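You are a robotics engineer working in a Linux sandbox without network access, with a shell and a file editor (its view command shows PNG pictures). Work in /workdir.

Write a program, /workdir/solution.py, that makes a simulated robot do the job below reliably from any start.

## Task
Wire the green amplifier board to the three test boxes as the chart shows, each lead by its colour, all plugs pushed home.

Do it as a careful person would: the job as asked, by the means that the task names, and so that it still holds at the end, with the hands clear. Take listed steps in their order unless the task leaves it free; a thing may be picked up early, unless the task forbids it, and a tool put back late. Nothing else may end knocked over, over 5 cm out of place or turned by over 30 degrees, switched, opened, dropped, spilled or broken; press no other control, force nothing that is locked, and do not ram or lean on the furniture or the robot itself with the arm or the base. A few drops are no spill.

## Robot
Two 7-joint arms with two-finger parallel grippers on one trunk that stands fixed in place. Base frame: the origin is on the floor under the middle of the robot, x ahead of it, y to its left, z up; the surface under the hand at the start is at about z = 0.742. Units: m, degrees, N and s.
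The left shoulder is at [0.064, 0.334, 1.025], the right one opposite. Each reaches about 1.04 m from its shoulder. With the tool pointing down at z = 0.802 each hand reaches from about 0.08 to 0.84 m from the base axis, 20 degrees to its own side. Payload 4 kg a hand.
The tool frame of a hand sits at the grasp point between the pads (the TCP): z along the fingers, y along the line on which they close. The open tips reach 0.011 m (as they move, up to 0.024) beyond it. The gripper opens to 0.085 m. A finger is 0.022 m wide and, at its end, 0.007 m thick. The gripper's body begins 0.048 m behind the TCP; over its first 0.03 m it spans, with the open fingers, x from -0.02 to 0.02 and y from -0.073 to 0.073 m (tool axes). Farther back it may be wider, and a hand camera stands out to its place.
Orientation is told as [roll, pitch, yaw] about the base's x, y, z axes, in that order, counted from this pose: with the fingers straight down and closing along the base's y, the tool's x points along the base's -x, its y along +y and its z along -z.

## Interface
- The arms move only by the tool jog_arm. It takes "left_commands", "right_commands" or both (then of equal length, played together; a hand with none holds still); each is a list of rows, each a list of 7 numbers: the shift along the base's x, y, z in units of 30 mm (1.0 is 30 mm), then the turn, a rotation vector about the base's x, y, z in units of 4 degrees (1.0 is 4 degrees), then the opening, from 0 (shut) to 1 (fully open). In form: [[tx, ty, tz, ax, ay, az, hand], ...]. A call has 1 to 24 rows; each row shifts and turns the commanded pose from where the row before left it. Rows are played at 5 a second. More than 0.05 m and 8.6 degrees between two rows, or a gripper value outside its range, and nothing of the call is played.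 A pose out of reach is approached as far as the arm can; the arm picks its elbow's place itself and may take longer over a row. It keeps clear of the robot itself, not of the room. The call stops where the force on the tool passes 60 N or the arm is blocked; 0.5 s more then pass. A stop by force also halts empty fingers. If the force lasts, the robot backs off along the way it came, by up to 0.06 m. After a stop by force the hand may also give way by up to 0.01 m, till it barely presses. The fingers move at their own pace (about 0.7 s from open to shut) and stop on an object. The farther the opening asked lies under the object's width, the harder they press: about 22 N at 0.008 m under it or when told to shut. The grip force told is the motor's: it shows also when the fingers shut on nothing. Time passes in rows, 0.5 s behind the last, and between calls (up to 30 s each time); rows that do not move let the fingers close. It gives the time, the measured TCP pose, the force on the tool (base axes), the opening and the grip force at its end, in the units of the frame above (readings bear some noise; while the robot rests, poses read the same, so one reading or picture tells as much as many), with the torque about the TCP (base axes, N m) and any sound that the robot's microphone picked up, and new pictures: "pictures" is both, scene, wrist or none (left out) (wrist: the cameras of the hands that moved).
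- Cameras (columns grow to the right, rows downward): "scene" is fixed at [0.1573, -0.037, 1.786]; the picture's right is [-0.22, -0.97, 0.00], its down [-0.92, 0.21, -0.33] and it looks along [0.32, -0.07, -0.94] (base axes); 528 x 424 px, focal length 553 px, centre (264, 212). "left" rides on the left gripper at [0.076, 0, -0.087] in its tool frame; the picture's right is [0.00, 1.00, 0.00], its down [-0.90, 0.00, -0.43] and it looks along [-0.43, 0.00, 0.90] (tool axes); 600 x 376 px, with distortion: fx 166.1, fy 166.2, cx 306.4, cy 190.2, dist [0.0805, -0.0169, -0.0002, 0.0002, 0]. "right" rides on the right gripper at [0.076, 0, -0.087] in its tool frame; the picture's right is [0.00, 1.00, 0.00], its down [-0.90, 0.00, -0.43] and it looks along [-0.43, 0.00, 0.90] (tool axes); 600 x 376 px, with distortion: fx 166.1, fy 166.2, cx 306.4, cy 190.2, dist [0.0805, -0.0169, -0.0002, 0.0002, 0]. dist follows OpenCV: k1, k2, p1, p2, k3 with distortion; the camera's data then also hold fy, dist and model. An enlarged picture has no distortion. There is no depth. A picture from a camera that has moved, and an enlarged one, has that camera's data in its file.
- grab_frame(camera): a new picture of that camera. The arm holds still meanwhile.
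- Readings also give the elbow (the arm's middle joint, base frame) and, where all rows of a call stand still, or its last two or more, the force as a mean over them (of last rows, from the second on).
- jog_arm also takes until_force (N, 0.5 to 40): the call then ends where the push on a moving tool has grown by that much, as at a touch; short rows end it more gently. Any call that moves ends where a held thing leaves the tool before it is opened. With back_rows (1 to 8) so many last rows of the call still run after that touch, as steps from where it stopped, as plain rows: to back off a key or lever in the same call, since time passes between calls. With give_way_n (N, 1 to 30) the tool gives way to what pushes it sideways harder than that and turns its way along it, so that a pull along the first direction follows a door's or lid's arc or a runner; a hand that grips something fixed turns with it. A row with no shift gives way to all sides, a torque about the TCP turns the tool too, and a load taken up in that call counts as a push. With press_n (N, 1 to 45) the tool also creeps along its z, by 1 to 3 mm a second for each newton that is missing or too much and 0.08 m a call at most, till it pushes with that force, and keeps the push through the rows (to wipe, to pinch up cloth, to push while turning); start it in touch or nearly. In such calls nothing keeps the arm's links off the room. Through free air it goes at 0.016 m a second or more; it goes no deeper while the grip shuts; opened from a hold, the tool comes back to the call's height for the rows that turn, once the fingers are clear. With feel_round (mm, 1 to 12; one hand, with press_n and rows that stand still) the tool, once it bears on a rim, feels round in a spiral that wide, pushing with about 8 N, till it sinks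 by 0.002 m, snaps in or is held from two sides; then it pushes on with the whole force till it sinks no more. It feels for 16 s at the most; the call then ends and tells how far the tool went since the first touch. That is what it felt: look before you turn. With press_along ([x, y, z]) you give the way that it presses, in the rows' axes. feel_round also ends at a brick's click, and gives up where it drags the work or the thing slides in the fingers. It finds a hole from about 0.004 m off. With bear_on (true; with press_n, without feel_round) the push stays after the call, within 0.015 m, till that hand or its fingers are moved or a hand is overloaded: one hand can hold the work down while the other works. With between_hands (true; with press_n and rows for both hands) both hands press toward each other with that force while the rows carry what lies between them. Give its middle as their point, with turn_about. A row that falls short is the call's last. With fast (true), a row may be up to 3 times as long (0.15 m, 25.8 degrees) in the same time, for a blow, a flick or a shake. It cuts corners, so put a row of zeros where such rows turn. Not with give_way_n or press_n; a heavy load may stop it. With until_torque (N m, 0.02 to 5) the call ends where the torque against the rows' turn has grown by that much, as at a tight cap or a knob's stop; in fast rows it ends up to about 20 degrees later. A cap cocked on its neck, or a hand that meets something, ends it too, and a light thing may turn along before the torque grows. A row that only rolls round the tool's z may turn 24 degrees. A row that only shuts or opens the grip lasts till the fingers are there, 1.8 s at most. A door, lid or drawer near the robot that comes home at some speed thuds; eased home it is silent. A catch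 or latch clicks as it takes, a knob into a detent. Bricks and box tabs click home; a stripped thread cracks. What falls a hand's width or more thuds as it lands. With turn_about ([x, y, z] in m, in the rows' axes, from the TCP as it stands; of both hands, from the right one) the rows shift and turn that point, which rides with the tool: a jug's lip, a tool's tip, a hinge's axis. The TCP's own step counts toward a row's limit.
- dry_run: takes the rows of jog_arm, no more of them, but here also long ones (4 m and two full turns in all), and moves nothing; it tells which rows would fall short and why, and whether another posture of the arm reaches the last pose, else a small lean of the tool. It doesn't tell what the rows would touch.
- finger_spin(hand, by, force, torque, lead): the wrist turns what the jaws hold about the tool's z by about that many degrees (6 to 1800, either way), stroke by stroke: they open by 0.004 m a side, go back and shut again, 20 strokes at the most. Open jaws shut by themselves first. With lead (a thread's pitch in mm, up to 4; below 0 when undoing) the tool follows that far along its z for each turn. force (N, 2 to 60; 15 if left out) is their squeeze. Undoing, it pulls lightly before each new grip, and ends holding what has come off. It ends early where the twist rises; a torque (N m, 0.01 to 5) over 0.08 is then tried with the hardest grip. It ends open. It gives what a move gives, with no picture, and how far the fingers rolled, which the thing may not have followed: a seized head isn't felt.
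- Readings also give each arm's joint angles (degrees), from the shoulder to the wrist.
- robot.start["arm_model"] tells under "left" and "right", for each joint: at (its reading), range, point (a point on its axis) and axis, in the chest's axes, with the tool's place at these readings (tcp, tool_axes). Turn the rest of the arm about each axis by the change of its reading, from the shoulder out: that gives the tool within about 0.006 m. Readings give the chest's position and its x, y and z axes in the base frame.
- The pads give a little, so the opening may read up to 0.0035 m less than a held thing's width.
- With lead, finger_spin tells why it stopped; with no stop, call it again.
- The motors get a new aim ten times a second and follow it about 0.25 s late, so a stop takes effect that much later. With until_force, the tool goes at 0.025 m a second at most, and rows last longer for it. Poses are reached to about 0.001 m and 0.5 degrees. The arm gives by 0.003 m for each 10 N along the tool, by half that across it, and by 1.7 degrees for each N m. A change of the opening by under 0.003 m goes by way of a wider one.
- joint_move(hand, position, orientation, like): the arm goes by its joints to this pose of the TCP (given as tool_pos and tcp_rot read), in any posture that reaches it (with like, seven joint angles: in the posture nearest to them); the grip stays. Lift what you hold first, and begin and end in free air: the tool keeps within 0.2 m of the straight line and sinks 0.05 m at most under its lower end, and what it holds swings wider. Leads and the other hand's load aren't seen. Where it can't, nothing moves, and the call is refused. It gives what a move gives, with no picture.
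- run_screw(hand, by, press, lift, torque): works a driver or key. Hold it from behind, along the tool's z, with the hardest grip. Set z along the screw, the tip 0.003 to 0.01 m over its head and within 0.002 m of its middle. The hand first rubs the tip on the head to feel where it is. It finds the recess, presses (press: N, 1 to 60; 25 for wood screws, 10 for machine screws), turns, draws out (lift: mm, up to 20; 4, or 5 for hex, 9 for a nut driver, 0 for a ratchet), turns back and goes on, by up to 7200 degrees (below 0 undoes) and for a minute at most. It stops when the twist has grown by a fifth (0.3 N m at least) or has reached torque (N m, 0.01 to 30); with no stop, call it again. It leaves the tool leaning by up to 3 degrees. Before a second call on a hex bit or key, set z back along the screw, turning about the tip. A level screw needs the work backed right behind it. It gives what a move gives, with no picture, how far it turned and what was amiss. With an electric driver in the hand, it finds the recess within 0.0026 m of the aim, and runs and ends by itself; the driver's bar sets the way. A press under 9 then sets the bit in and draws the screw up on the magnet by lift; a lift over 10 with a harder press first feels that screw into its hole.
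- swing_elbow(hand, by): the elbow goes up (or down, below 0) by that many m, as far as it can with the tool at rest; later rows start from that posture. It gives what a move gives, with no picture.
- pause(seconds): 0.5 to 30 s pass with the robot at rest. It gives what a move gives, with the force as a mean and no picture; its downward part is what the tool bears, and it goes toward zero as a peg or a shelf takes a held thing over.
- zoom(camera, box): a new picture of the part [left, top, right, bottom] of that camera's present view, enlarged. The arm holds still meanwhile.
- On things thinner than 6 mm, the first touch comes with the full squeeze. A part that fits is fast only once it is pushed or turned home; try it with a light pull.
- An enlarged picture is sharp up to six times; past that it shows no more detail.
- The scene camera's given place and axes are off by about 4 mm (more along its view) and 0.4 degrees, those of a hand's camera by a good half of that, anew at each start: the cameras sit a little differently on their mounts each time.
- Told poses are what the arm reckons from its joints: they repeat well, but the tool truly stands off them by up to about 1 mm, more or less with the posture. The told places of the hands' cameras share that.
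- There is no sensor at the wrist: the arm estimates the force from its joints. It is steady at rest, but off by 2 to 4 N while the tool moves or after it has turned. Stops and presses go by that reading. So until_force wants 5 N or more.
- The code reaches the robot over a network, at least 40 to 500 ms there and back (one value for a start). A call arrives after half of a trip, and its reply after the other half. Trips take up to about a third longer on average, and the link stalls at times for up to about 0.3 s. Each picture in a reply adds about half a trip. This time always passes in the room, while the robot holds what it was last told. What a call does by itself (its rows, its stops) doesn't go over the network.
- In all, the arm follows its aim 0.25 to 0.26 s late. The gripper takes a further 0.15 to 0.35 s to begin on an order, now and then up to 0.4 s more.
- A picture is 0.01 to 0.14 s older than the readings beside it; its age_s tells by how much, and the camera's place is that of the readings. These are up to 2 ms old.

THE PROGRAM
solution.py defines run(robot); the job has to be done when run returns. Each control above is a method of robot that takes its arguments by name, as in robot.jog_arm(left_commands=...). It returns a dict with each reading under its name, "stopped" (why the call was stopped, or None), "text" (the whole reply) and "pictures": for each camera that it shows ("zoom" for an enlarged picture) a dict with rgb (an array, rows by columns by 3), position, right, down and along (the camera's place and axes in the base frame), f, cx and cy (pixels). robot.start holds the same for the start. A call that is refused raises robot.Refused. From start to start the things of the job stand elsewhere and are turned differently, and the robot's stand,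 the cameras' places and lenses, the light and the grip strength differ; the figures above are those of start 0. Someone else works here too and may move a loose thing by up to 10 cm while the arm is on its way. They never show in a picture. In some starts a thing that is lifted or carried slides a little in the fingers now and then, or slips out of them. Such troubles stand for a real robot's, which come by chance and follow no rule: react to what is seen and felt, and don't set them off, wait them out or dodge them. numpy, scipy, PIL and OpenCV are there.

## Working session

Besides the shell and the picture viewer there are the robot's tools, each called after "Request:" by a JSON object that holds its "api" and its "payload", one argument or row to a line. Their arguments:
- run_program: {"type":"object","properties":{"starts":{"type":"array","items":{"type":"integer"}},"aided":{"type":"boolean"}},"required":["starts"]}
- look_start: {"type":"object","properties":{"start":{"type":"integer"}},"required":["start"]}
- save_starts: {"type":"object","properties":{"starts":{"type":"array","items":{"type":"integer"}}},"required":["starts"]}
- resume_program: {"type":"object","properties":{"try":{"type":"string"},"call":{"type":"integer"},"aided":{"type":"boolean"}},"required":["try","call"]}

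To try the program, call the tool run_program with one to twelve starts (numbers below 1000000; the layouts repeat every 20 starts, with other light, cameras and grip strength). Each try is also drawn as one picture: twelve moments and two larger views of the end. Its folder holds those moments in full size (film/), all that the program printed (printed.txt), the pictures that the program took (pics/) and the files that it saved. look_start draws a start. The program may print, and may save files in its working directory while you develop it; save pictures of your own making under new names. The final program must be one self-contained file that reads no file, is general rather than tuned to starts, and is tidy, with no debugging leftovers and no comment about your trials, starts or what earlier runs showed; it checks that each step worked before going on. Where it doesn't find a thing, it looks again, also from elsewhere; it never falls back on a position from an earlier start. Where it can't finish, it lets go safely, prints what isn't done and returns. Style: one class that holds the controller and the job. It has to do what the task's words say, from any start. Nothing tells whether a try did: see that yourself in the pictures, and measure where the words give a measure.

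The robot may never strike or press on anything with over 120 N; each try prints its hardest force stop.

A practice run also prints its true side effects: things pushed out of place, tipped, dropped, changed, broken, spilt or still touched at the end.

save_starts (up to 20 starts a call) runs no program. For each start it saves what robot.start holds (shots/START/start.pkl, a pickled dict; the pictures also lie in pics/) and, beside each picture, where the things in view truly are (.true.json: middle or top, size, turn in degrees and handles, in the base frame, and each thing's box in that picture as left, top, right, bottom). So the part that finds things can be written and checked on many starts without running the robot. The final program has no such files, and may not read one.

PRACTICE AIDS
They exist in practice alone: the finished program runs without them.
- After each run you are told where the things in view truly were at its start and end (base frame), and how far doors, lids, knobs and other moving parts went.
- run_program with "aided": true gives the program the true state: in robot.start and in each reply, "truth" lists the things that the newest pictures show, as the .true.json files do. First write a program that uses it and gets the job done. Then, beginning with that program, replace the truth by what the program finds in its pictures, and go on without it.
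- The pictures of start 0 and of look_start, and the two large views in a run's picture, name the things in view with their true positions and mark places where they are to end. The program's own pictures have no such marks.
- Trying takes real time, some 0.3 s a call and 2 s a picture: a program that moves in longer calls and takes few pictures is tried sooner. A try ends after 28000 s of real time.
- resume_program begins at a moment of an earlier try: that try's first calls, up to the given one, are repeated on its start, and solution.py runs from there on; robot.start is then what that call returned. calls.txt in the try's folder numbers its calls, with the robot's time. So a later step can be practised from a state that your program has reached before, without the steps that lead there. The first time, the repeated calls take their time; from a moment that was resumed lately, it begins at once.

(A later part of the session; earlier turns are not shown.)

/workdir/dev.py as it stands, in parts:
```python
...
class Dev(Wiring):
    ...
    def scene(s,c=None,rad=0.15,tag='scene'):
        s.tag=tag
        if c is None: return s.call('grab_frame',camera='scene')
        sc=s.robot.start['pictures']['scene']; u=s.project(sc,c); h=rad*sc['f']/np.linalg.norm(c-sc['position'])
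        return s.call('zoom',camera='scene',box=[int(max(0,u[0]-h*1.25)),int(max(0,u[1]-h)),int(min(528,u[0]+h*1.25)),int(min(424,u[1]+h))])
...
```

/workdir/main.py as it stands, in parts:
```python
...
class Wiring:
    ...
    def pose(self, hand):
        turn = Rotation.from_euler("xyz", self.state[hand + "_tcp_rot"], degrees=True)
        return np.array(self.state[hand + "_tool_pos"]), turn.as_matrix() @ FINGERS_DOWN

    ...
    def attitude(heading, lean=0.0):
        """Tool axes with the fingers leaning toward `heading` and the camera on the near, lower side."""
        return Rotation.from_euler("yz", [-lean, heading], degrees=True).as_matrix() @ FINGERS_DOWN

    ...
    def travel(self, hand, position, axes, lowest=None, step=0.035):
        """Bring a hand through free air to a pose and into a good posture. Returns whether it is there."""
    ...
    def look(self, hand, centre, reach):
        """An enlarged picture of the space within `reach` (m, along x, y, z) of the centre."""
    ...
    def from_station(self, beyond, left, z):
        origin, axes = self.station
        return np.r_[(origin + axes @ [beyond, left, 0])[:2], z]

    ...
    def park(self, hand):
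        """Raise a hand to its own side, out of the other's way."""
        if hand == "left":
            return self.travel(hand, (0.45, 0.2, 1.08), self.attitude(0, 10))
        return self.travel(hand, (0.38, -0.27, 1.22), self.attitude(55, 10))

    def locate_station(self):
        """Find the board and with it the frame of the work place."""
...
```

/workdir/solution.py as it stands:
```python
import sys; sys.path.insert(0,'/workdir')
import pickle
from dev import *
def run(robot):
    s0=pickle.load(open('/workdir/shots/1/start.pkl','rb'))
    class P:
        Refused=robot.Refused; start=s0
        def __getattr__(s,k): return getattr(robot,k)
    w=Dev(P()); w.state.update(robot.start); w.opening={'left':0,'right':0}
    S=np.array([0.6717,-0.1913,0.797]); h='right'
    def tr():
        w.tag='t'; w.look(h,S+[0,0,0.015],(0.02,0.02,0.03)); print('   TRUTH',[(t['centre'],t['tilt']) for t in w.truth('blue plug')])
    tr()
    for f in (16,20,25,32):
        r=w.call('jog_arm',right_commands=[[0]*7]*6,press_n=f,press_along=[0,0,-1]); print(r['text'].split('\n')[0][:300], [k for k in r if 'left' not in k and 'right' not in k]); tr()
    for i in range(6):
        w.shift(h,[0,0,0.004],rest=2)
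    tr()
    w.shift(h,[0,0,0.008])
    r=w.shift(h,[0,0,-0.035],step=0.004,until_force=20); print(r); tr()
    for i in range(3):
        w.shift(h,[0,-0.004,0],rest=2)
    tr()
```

View /workdir/v/m1.png

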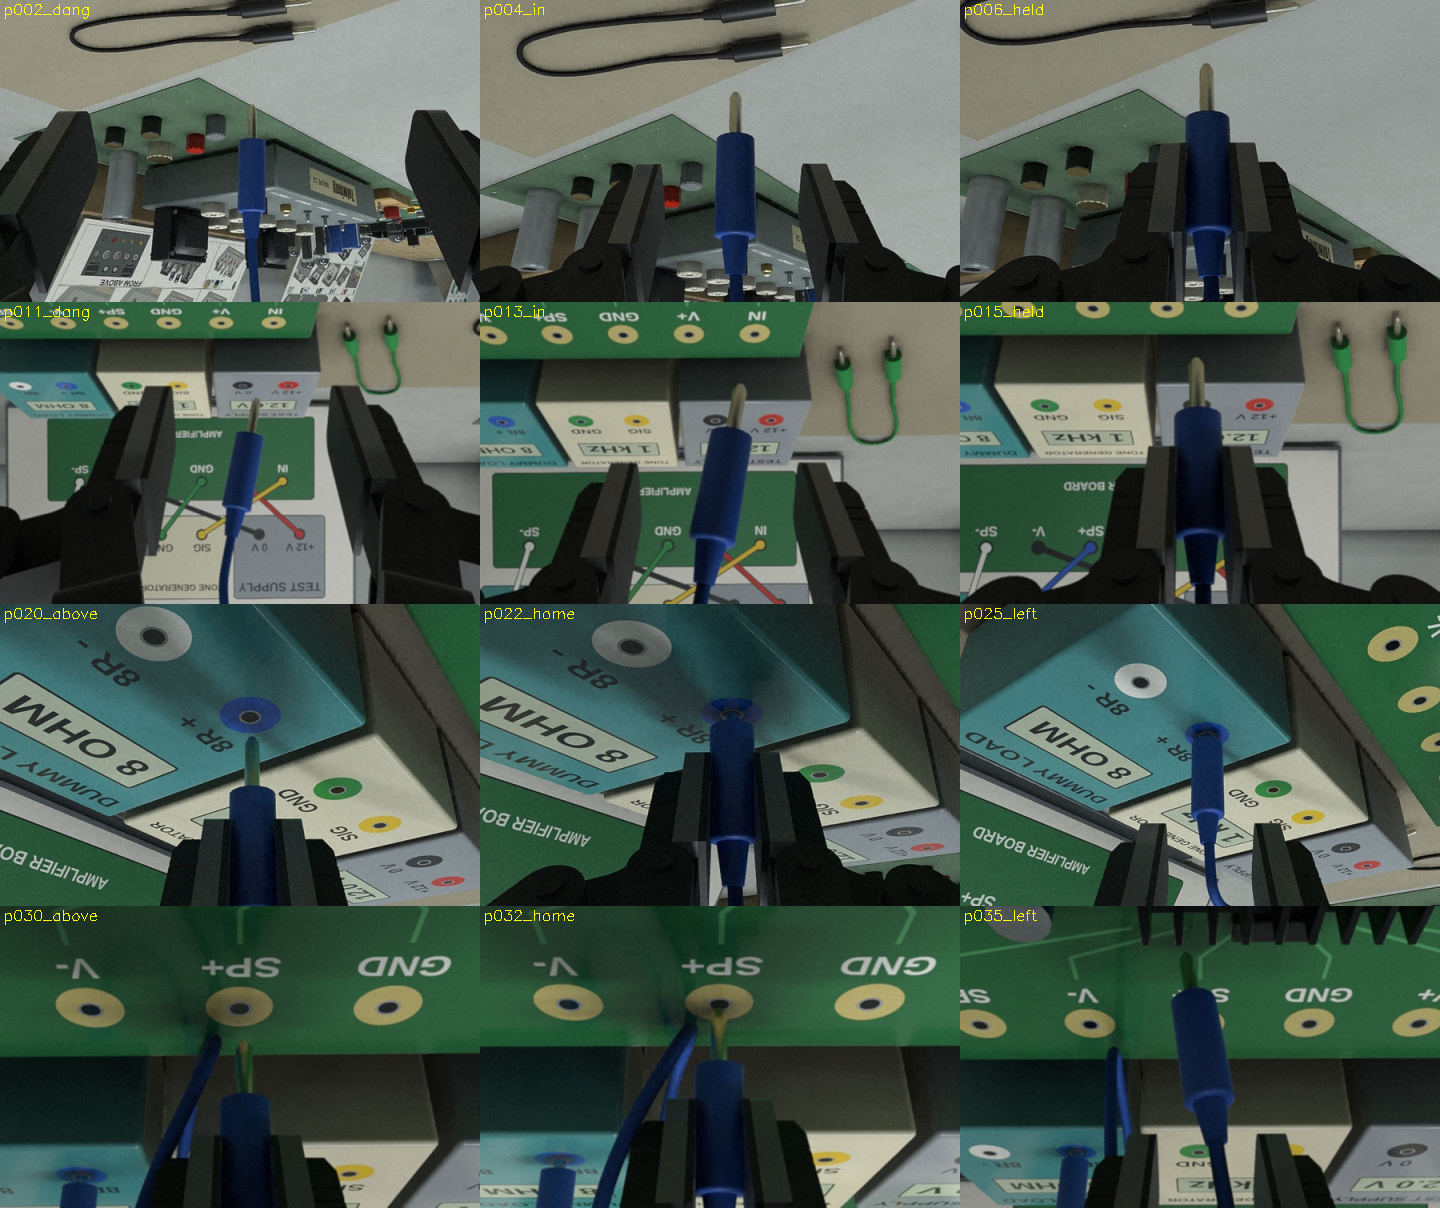

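View /workdir/v/m2.png

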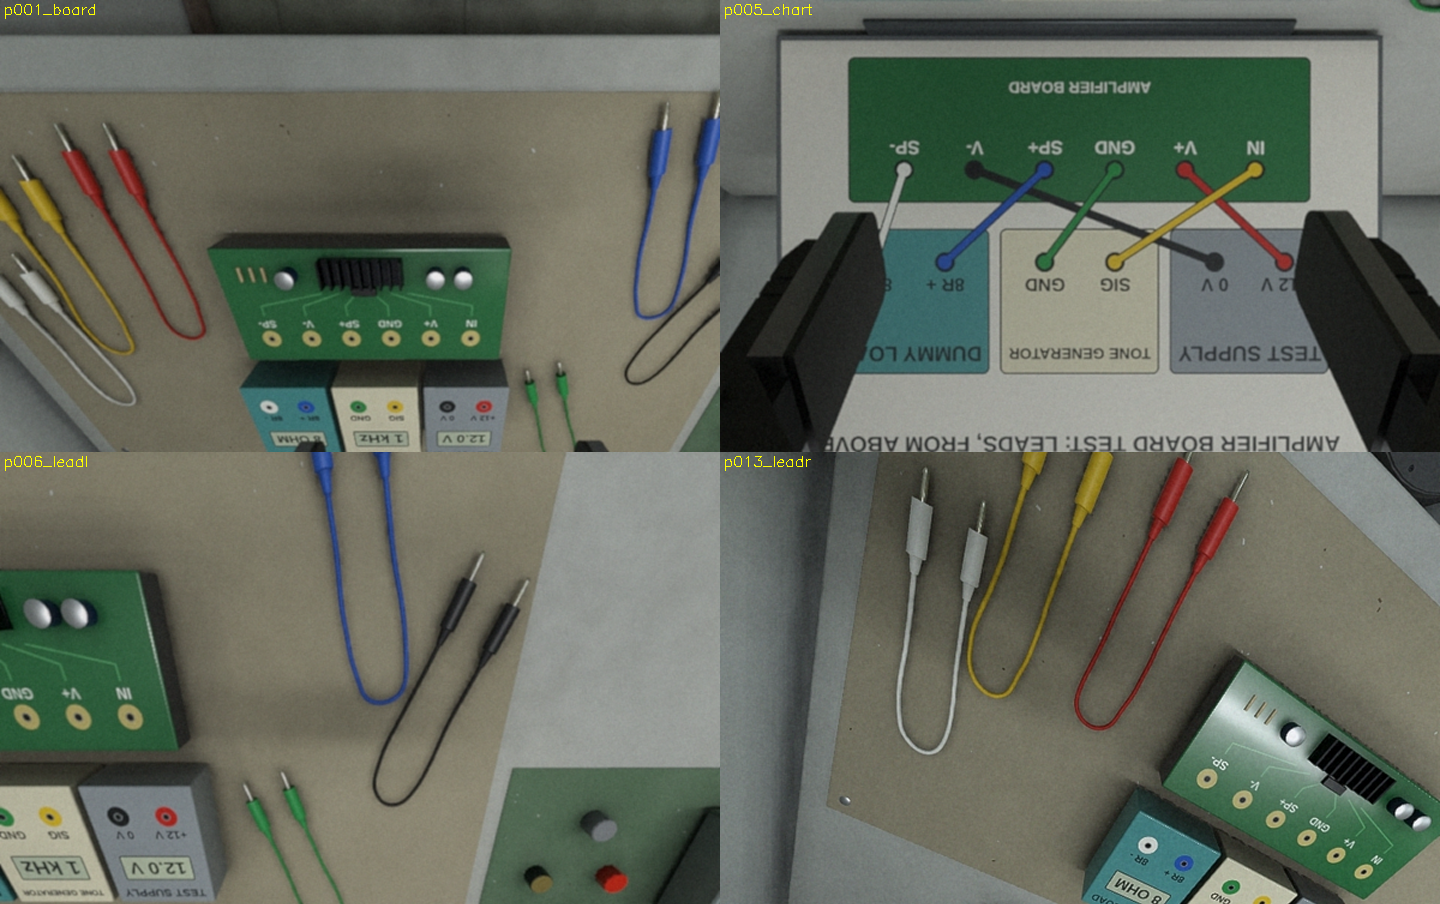

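View /workdir/runs/007_start1/film.png

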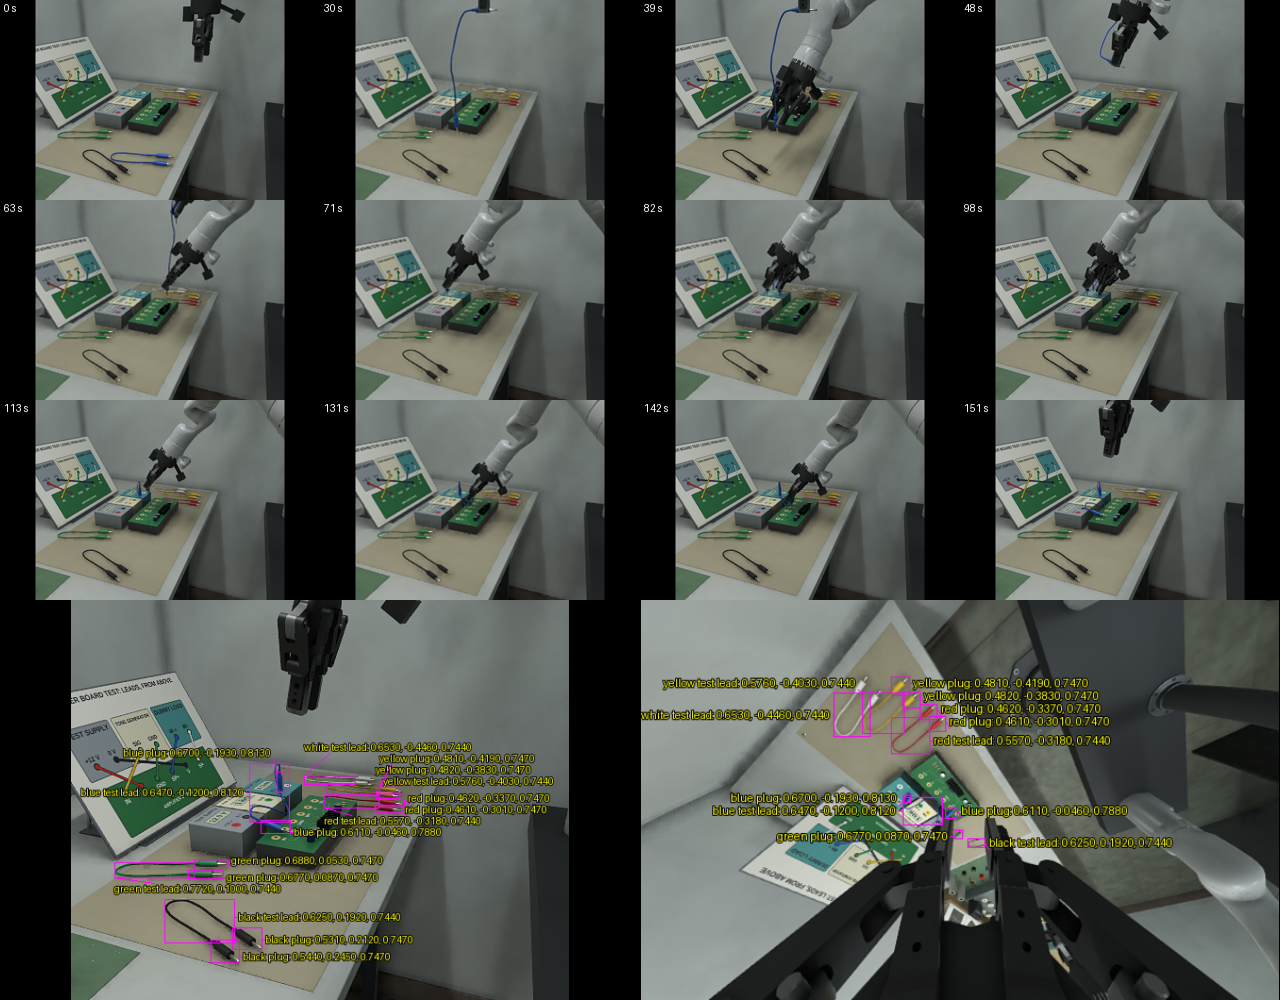

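```bash
cd /workdir; cat runs/006_start1/solution.py; head -40 runs/006_start1/printed.txt | cut -c1-200; python3 - <<'E'
import pickle,json,glob,numpy as np
s=pickle.load(open('shots/0/start.pkl','rb')); print(s.keys()); print({k:(v if k!='rgb' else v.shape) for k,v in s['pictures']['left'].items()})
print(json.load(open(glob.glob('shots/0/pics/*scene.true.json')[0]))[:3] if isinstance(json.load(open(glob.glob('shots/0/pics/*scene.true.json')[0])),list) else json.load(open(glob.glob('shots/0/pics/*scene.true.json')[0])))
for n in range(20):
    s=pickle.load(open(f'shots/{n}/start.pkl','rb')); print(n,s['left_tool_pos'],s['left_joint angles'][6],s['right_tool_pos'],s['right_joint angles'])
E
```

```text
import sys; sys.path.insert(0,'/workdir')
from dev import *
def run(robot):
    w=Dev(robot)
    p,R=w.pose('right'); w.travel('right',(p[0],max(p[1],-0.3),1.12),R)
    print(w.park('right'))
    w.tag='board';print(w.locate_station(),w.station)
    w.tag='sl';print(w.survey('left'))
    w.tag='chart'; w.travel('left',w.from_station(0.02,0,0.97),w.attitude(0,35)); w.look('left',w.from_station(0.32,0,0.86),(0.04,0.2,0.1))
    w.tag='leadl'; w.travel('left',w.from_station(0.02,0.25,1.02),w.attitude(0,10)); w.look('left',w.from_station(0.0,0.26,0.745),(0.19,0.17,0))
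    w.park('left')
    w.tag='sr';print(w.survey('right'))
    w.tag='leadr'; w.travel('right',w.from_station(0.0,-0.17,1.02),w.attitude(30,10)); w.look('right',w.from_station(0.0,-0.26,0.745),(0.19,0.15,0))
    for r in('board','box'):
        for i in range(6): print(r,i,w.sockets.get(('left',r,i)),w.sockets.get(('right',r,i)))
    pickle.dump((w.sockets,w.station),open('sock.pk','wb'))
  [1] t2.2 joint_move r [0.4406, -0.2999, 1.1204] [0.0, 0.0, 0.1] F [1.3, 0.1, -1.6] gap 0.0851 q [-25, 12, -37, 82, 8, 89, 168] 
  [2] t18.2 joint_move r [0.3802, -0.2699, 1.2195] [0.1, -10.0, 55.2] F [2.8, 1.2, 1.1] gap 0.0851 q [-10, -2, -12, 77, -8, 98, -129] 
True
  [3] t20.1 jog_arm l [0.5196, -0.0503, 0.9992] [0.1, -11.8, 0.0] F [-2.5, -0.5, 0.0] gap 0.0851 q [34, 37, -19, 67, 21, 71, 126] 
  [4] pic p001_board left
True (array([ 0.604, -0.12 ,  0.777]), array([[1., 0., 0.],
       [0., 1., 0.],
       [0., 0., 1.]]))
  [5] t22.4 jog_arm l [0.6047, -0.0498, 0.938] [0.0, -34.9, 0.2] F [-2.2, -0.9, 0.3] gap 0.0851 q [43, 38, -5, 83, 44, 42, 104] 
  [6] pic p002_sl left
  [7] t24.6 jog_arm l [0.6434, -0.1199, 0.9565] [0.1, -34.9, -0.4] F [-2.3, -0.9, -0.4] gap 0.0851 q [44, 48, -8, 61, 40, 53, 112] 
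  [8] pic p003_sl left
  [9] t26.9 jog_arm l [0.584, -0.1603, 0.9172] [0.0, -35.5, 0.0] F [-0.7, -0.3, -0.8] gap 0.0851 q [53, 49, -4, 67, 42, 51, 102] 
  [10] pic p004_sl left
left board [0.7793] 0.0003701662073959666 0.00014676058317810695
left box [0.7995] 0.00046440960047635337 0.00023412786605254136
True
  [11] t29.0 jog_arm l [0.6235, -0.12, 0.9702] [-0.1, -35.0, 0.1] F [-1.2, -1.3, -0.7] gap 0.0851 q [46, 45, -7, 64, 39, 54, 111] 
  [12] pic p005_chart left
  [13] t32.3 jog_arm l [0.6249, 0.1314, 1.0196] [-0.3, -9.8, 0.0] F [-0.6, -1.4, 0.2] gap 0.0851 q [10, 36, -22, 64, 18, 74, 150] 
  [14] pic p006_leadl left
  [15] t34.9 jog_arm l [0.45, 0.1991, 1.0796] [0.0, -10.2, 0.0] F [-0.8, -0.4, -1.1] gap 0.0851 q [1, 8, -24, 93, 8, 70, 154] 
  [16] t38.4 jog_arm r [0.6036, -0.0093, 0.9379] [-0.2, -34.8, 55.0] F [3.5, 1.3, -1.1] gap 0.0851 q [8, 34, -22, 94, -14, 24, -137] 
  [17] pic p007_sr right
  [18] t40.5 jog_arm r [0.6444, -0.0809, 0.957] [0.3, -35.1, 54.7] F [3.6, 2.6, -0.9] gap 0.0851 q [-4, 36, -25, 89, -16, 32, -128] 
  [19] pic p008_sr right
  [20] t42.6 jog_arm r [0.5828, -0.1203, 0.9172] [0.1, -35.2, 54.7] F [2.8, 3.3, 0.8] gap 0.0851 q [-14, 33, -32, 105, -20, 20, -118] 
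  [21] pic p009_sr right
  [22] t45.0 jog_arm r [0.6351, -0.0397, 0.9866] [-0.3, -34.8, 55.4] F [2.2, 2.1, -1.8] gap 0.0851 q [3, 33, -22, 86, -14, 35, -134] 
  [23] pic p010_sr right
  [24] t47.1 jog_arm r [0.564, -0.06, 0.9684] [-0.5, -35.1, 55.4] F [3.4, 2.4, -1.4] gap 0.0851 q [-2, 26, -27, 103, -18, 25, -129] 
  [25] pic p011_sr right
  [26] t49.4 jog_arm r [0.6237, -0.1301, 0.9459] [0.7, -35.0, 54.3] F [1.9, 1.8, 0.5] gap 0.0851 q [-13, 34, -30, 95, -17, 30, -121] 
  [27] pic p012_sr right
right board [0.7764] 0.0005540737071468432 0.00023813265529276767
right box [0.797] 0.0006511719561965723 0.00026839117503629594
True
  [28] t52.3 jog_arm r [0.6043, -0.2903, 1.0216] [0.2, -10.1, 30.3] F [2.7, 1.3, 0.3] gap 0.0851 q [-3, 28, -6, 76, -2, 68, -152] 
  [29] pic p013_leadr right
board 0 [ 0.6021 -0.0246  0.7793] [ 0.6012 -0.0234  0.7764]
dict_keys(['stopped', 'text', 'clock', 'left_tool_pos', 'left_tcp_rot', 'left_contact_force', 'left_wrist_torque', 'left_finger_gap', 'left_grasp_force', 'left_joint angles', 'left_elbow', 'right_tool_pos', 'right_tcp_rot', 'right_contact_force', 'right_wrist_torque', 'right_finger_gap', 'right_grasp_force', 'right_joint angles', 'right_elbow', 'chest position', 'chest axes', 'pictures', 'arm_model'])
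{'position': array([0.2998, 0.0021, 1.1184]), 'right': array([-0.0016,  1.    ,  0.0014]), 'down': array([9.032e-01, 9.000e-04, 4.292e-01]), 'along': array([ 0.4292,  0.0018, -0.9032]), 'f': 166.1, 'cx': 306.4, 'cy': 190.2, 'fy': 166.2, 'dist': array([ 0.0805, -0.0169, -0.0002,  0.0002,  0.    ]), 'model': 'radial', 'age_s': 0.085, 'rgb': (376, 600, 3)}
{'time_s': 0.0, 'things': [{'name': 'red test lead', 'centre': [0.489, -0.364, 0.744], 'corners': [[0.418, -0.372, 0.747], [0.543, -0.388, 0.743], [0.549, -0.362, 0.743], [0.424, -0.336, 0.747]], 'top_z': 0.747, 'box': [371, 169, 399, 229]}, {'name': 'red plug', 'centre': [0.397, -0.332, 0.747], 'size': [0.012, 0.012, 0.057], 'yaw': 81.0, 'tilt': 90, 'foot_top_z': [0.741, 0.754], 'box': [378, 229, 386, 258]}, {'name': 'red plug', 'centre': [0.392, -0.368, 0.747], 'size': [0.012, 0.012, 0.057], 'yaw': 81.0, 'tilt': 90, 'foot_top_z': [0.741, 0.754], 'box': [396, 228, 404, 256]}, {'name': 'black test lead', 'centre': [0.597, 0.175, 0.744], 'corners': [[0.529, 0.193, 0.747], [0.528, 0.157, 0.747], [0.65, 0.162, 0.743], [0.653, 0.188, 0.743]], 'top_z': 0.747}, {'name': 'black plug', 'centre': [0.502, 0.193, 0.747], 'size': [0.012, 0.012, 0.057], 'yaw': 89.0, 'tilt': 90, 'foot_top_z': [0.741, 0.754]}, {'name': 'black plug', 'centre': [0.502, 0.157, 0.747], 'size': [0.012, 0.012, 0.057], 'yaw': 89.0, 'tilt': 90, 'foot_top_z': [0.741, 0.754]}, {'name': 'yellow test lead', 'centre': [0.386, -0.329, 0.746], 'corners': [[0.314, -0.331, 0.747], [0.328, -0.364, 0.747], [0.439, -0.338, 0.75], [0.436, -0.305, 0.746]], 'top_z': 0.75, 'box': [362, 221, 408, 284]}, {'name': 'yellow plug', 'centre': [0.29, -0.341, 0.747], 'size': [0.012, 0.012, 0.057], 'yaw': 113.0, 'tilt': 90, 'foot_top_z': [0.741, 0.754], 'box': [393, 283, 414, 308]}, {'name':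 'yellow plug', 'centre': [0.304, -0.375, 0.747], 'size': [0.012, 0.012, 0.057], 'yaw': 113.0, 'tilt': 90, 'foot_top_z': [0.741, 0.754], 'box': [407, 272, 428, 297]}, {'name': 'green test lead', 'centre': [0.377, -0.055, 0.773], 'corners': [[0.324, -0.058, 0.747], [0.327, -0.094, 0.747], [0.414, -0.035, 0.804], [0.41, -0.02, 0.778]], 'top_z': 0.81, 'box': [226, 262, 273, 311]}, {'name': 'green plug', 'centre': [0.298, -0.06, 0.747], 'size': [0.012, 0.012, 0.057], 'yaw': 95.0, 'tilt': 90, 'foot_top_z': [0.74, 0.755], 'box': [252, 311, 264, 341]}, {'name': 'green plug', 'centre': [0.301, -0.096, 0.747], 'size': [0.012, 0.012, 0.057], 'yaw': 95.0, 'tilt': 90, 'foot_top_z': [0.74, 0.755], 'box': [271, 305, 282, 335]}, {'name': 'blue test lead', 'centre': [0.42, 0.083, 0.744], 'corners': [[0.351, 0.071, 0.747], [0.366, 0.038, 0.747], [0.475, 0.095, 0.743], [0.465, 0.119, 0.743]], 'top_z': 0.747, 'box': [149, 268, 194, 314]}, {'name': 'blue plug', 'centre': [0.327, 0.06, 0.747], 'size': [0.012, 0.012, 0.057], 'yaw': 115.0, 'tilt': 90, 'foot_top_z': [0.741, 0.754], 'box': [182, 313, 202, 338]}, {'name': 'blue plug', 'centre': [0.342, 0.027, 0.747], 'size': [0.012, 0.012, 0.057], 'yaw': 115.0, 'tilt': 90, 'foot_top_z': [0.741, 0.754], 'box': [201, 308, 217, 326]}, {'name': 'white test lead', 'centre': [0.514, -0.439, 0.744], 'corners': [[0.447, -0.46, 0.747], [0.466, -0.491, 0.747], [0.566, -0.421, 0.743], [0.554, -0.397, 0.743]], 'top_z': 0.747, 'box': [388, 158, 447, 206]}]}
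0 [0.3763, 0.0023, 1.0317] 131.7 [0.4023, -0.4874, 1.0091] [1.9, 12.5, 33.2, 101.2, -7.4, 68.6, -146.6]
1 [0.3747, 0.0331, 1.0338] 129.3 [0.4409, -0.318, 1.1016] [-45.4, 19.3, -65.9, 84.7, 17.7, 87.2, 160.0]
2 [0.4515, 0.0881, 1.0474] 141.0 [0.5379, -0.4098, 0.9955] [28.9, 39.0, 70.1, 83.5, -36.6, 82.8, -138.6]
3 [0.4543, 0.0729, 1.0463] 140.3 [0.4387, -0.4567, 0.9979] [11.3, 16.9, 39.3, 99.2, -11.5, 67.9, -148.9]
4 [0.3734, 0.0447, 1.0424] 136.5 [0.4608, -0.4248, 1.0314] [23.1, 19.0, 50.4, 92.6, -15.1, 75.6, -150.5]
5 [0.4557, 0.0632, 1.0935] 144.5 [0.4761, -0.2616, 1.0482] [-30.1, 26.3, -60.3, 85.9, 23.0, 80.9, 148.9]
6 [0.4516, 0.0866, 1.0282] 137.1 [0.5536, -0.4654, 1.0005] [12.6, 35.2, 50.5, 76.6, -26.8, 80.2, -142.9]
7 [0.5367, 0.0881, 0.9918] 141.8 [0.4649, -0.4206, 1.0581] [27.6, 19.6, 56.8, 88.5, -16.6, 80.8, -149.6]
8 [0.3746, -0.0377, 1.0439] 133.1 [0.4227, -0.4634, 1.0784] [19.9, 12.8, 51.2, 90.2, -10.1, 81.7, -148.0]
9 [0.4493, 0.0996, 1.0629] 141.1 [0.4701, -0.2723, 1.0105] [-27.9, 24.2, -51.5, 92.5, 19.6, 72.8, 153.0]
10 [0.5316, 0.1125, 1.0153] 142.3 [0.4656, -0.281, 1.0969] [-34.4, 23.2, -62.4, 80.7, 20.4, 88.2, 153.2]
11 [0.5372, 0.0814, 1.0133] 140.7 [0.577, -0.3645, 1.0] [24.4, 36.7, 52.5, 75.2, -28.7, 81.5, -153.4]
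12 [0.3749, 0.032, 1.0363] 134.7 [0.2934, -0.3534, 1.0593] [-96.2, -27.5, -54.8, 111.5, -22.3, 85.6, -133.4]
13 [0.5326, 0.1072, 1.0038] 140.8 [0.4639, -0.2827, 1.0498] [-26.6, 19.4, -45.9, 88.6, 14.1, 78.0, 159.5]
14 [0.4486, 0.1007, 1.0827] 141.7 [0.4927, -0.3047, 1.0126] [47.7, 30.0, 70.1, 91.6, -28.6, 78.7, -154.4]
15 [0.5168, 0.1685, 1.0043] 149.5 [0.4493, -0.3063, 1.0969] [-28.1, 14.4, -41.3, 84.2, 9.6, 84.9, 166.8]
16 [0.4442, 0.1172, 1.0364] 140.8 [0.5235, -0.3307, 1.051] [35.5, 28.2, 58.5, 80.3, -23.9, 84.5, -157.9]
17 [0.443, 0.1231, 1.0584] 138.6 [0.4134, -0.2003, 1.0787] [-30.6, 21.9, -71.8, 89.0, 20.8, 84.3, 138.0]
18 [0.4488, 0.0999, 1.0327] 140.5 [0.46, -0.2895, 1.0586] [-27.8, 18.3, -45.6, 88.2, 13.2, 79.1, 161.1]
19 [0.4334, 0.1542, 1.0793] 142.8 [0.4412, -0.3175, 1.0657] [-43.2, 19.2, -61.3, 90.2, 17.0, 80.8, 160.4]
```

```bash
cd /workdir; cat > solution.py <<'E'
import sys; sys.path.insert(0,'/workdir')
from dev import *
def run(robot):
    w=Dev(robot); t0=time.time()
    p,R=w.pose('right'); w.travel('right',(p[0],max(p[1],-0.3),1.12),R)
    w.tag='board';print(w.locate_station(),w.station)
    if w.station is None: return
    pickle.dump(w.station,open('station.pk','wb'))
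    T=w.table_z
    w.tag='chart'; print(w.travel('left',w.from_station(0.08,0.02,T+0.3),w.attitude(0,35))); w.look('left',w.from_station(0.315,0,T+0.1),(0.045,0.2,0.085))
    w.tag='leadl'; print(w.travel('left',w.from_station(-0.06,0.2,T+0.27),w.attitude(15,10)))
    for b in(-0.11,0.13):
        for l in (0.3,0.0):
            w.look('left',w.from_station(b,l,T),(0.13,0.17,0))
    w.park('left')
    w.tag='leadr'; print(w.travel('right',w.from_station(-0.06,-0.2,T+0.27),w.attitude(30,10)))
    for b in(-0.11,0.13):
        w.look('right',w.from_station(b,-0.26,T),(0.13,0.16,0))
    print('REAL',t0,time.time())
E
```

```text
(no output)
```

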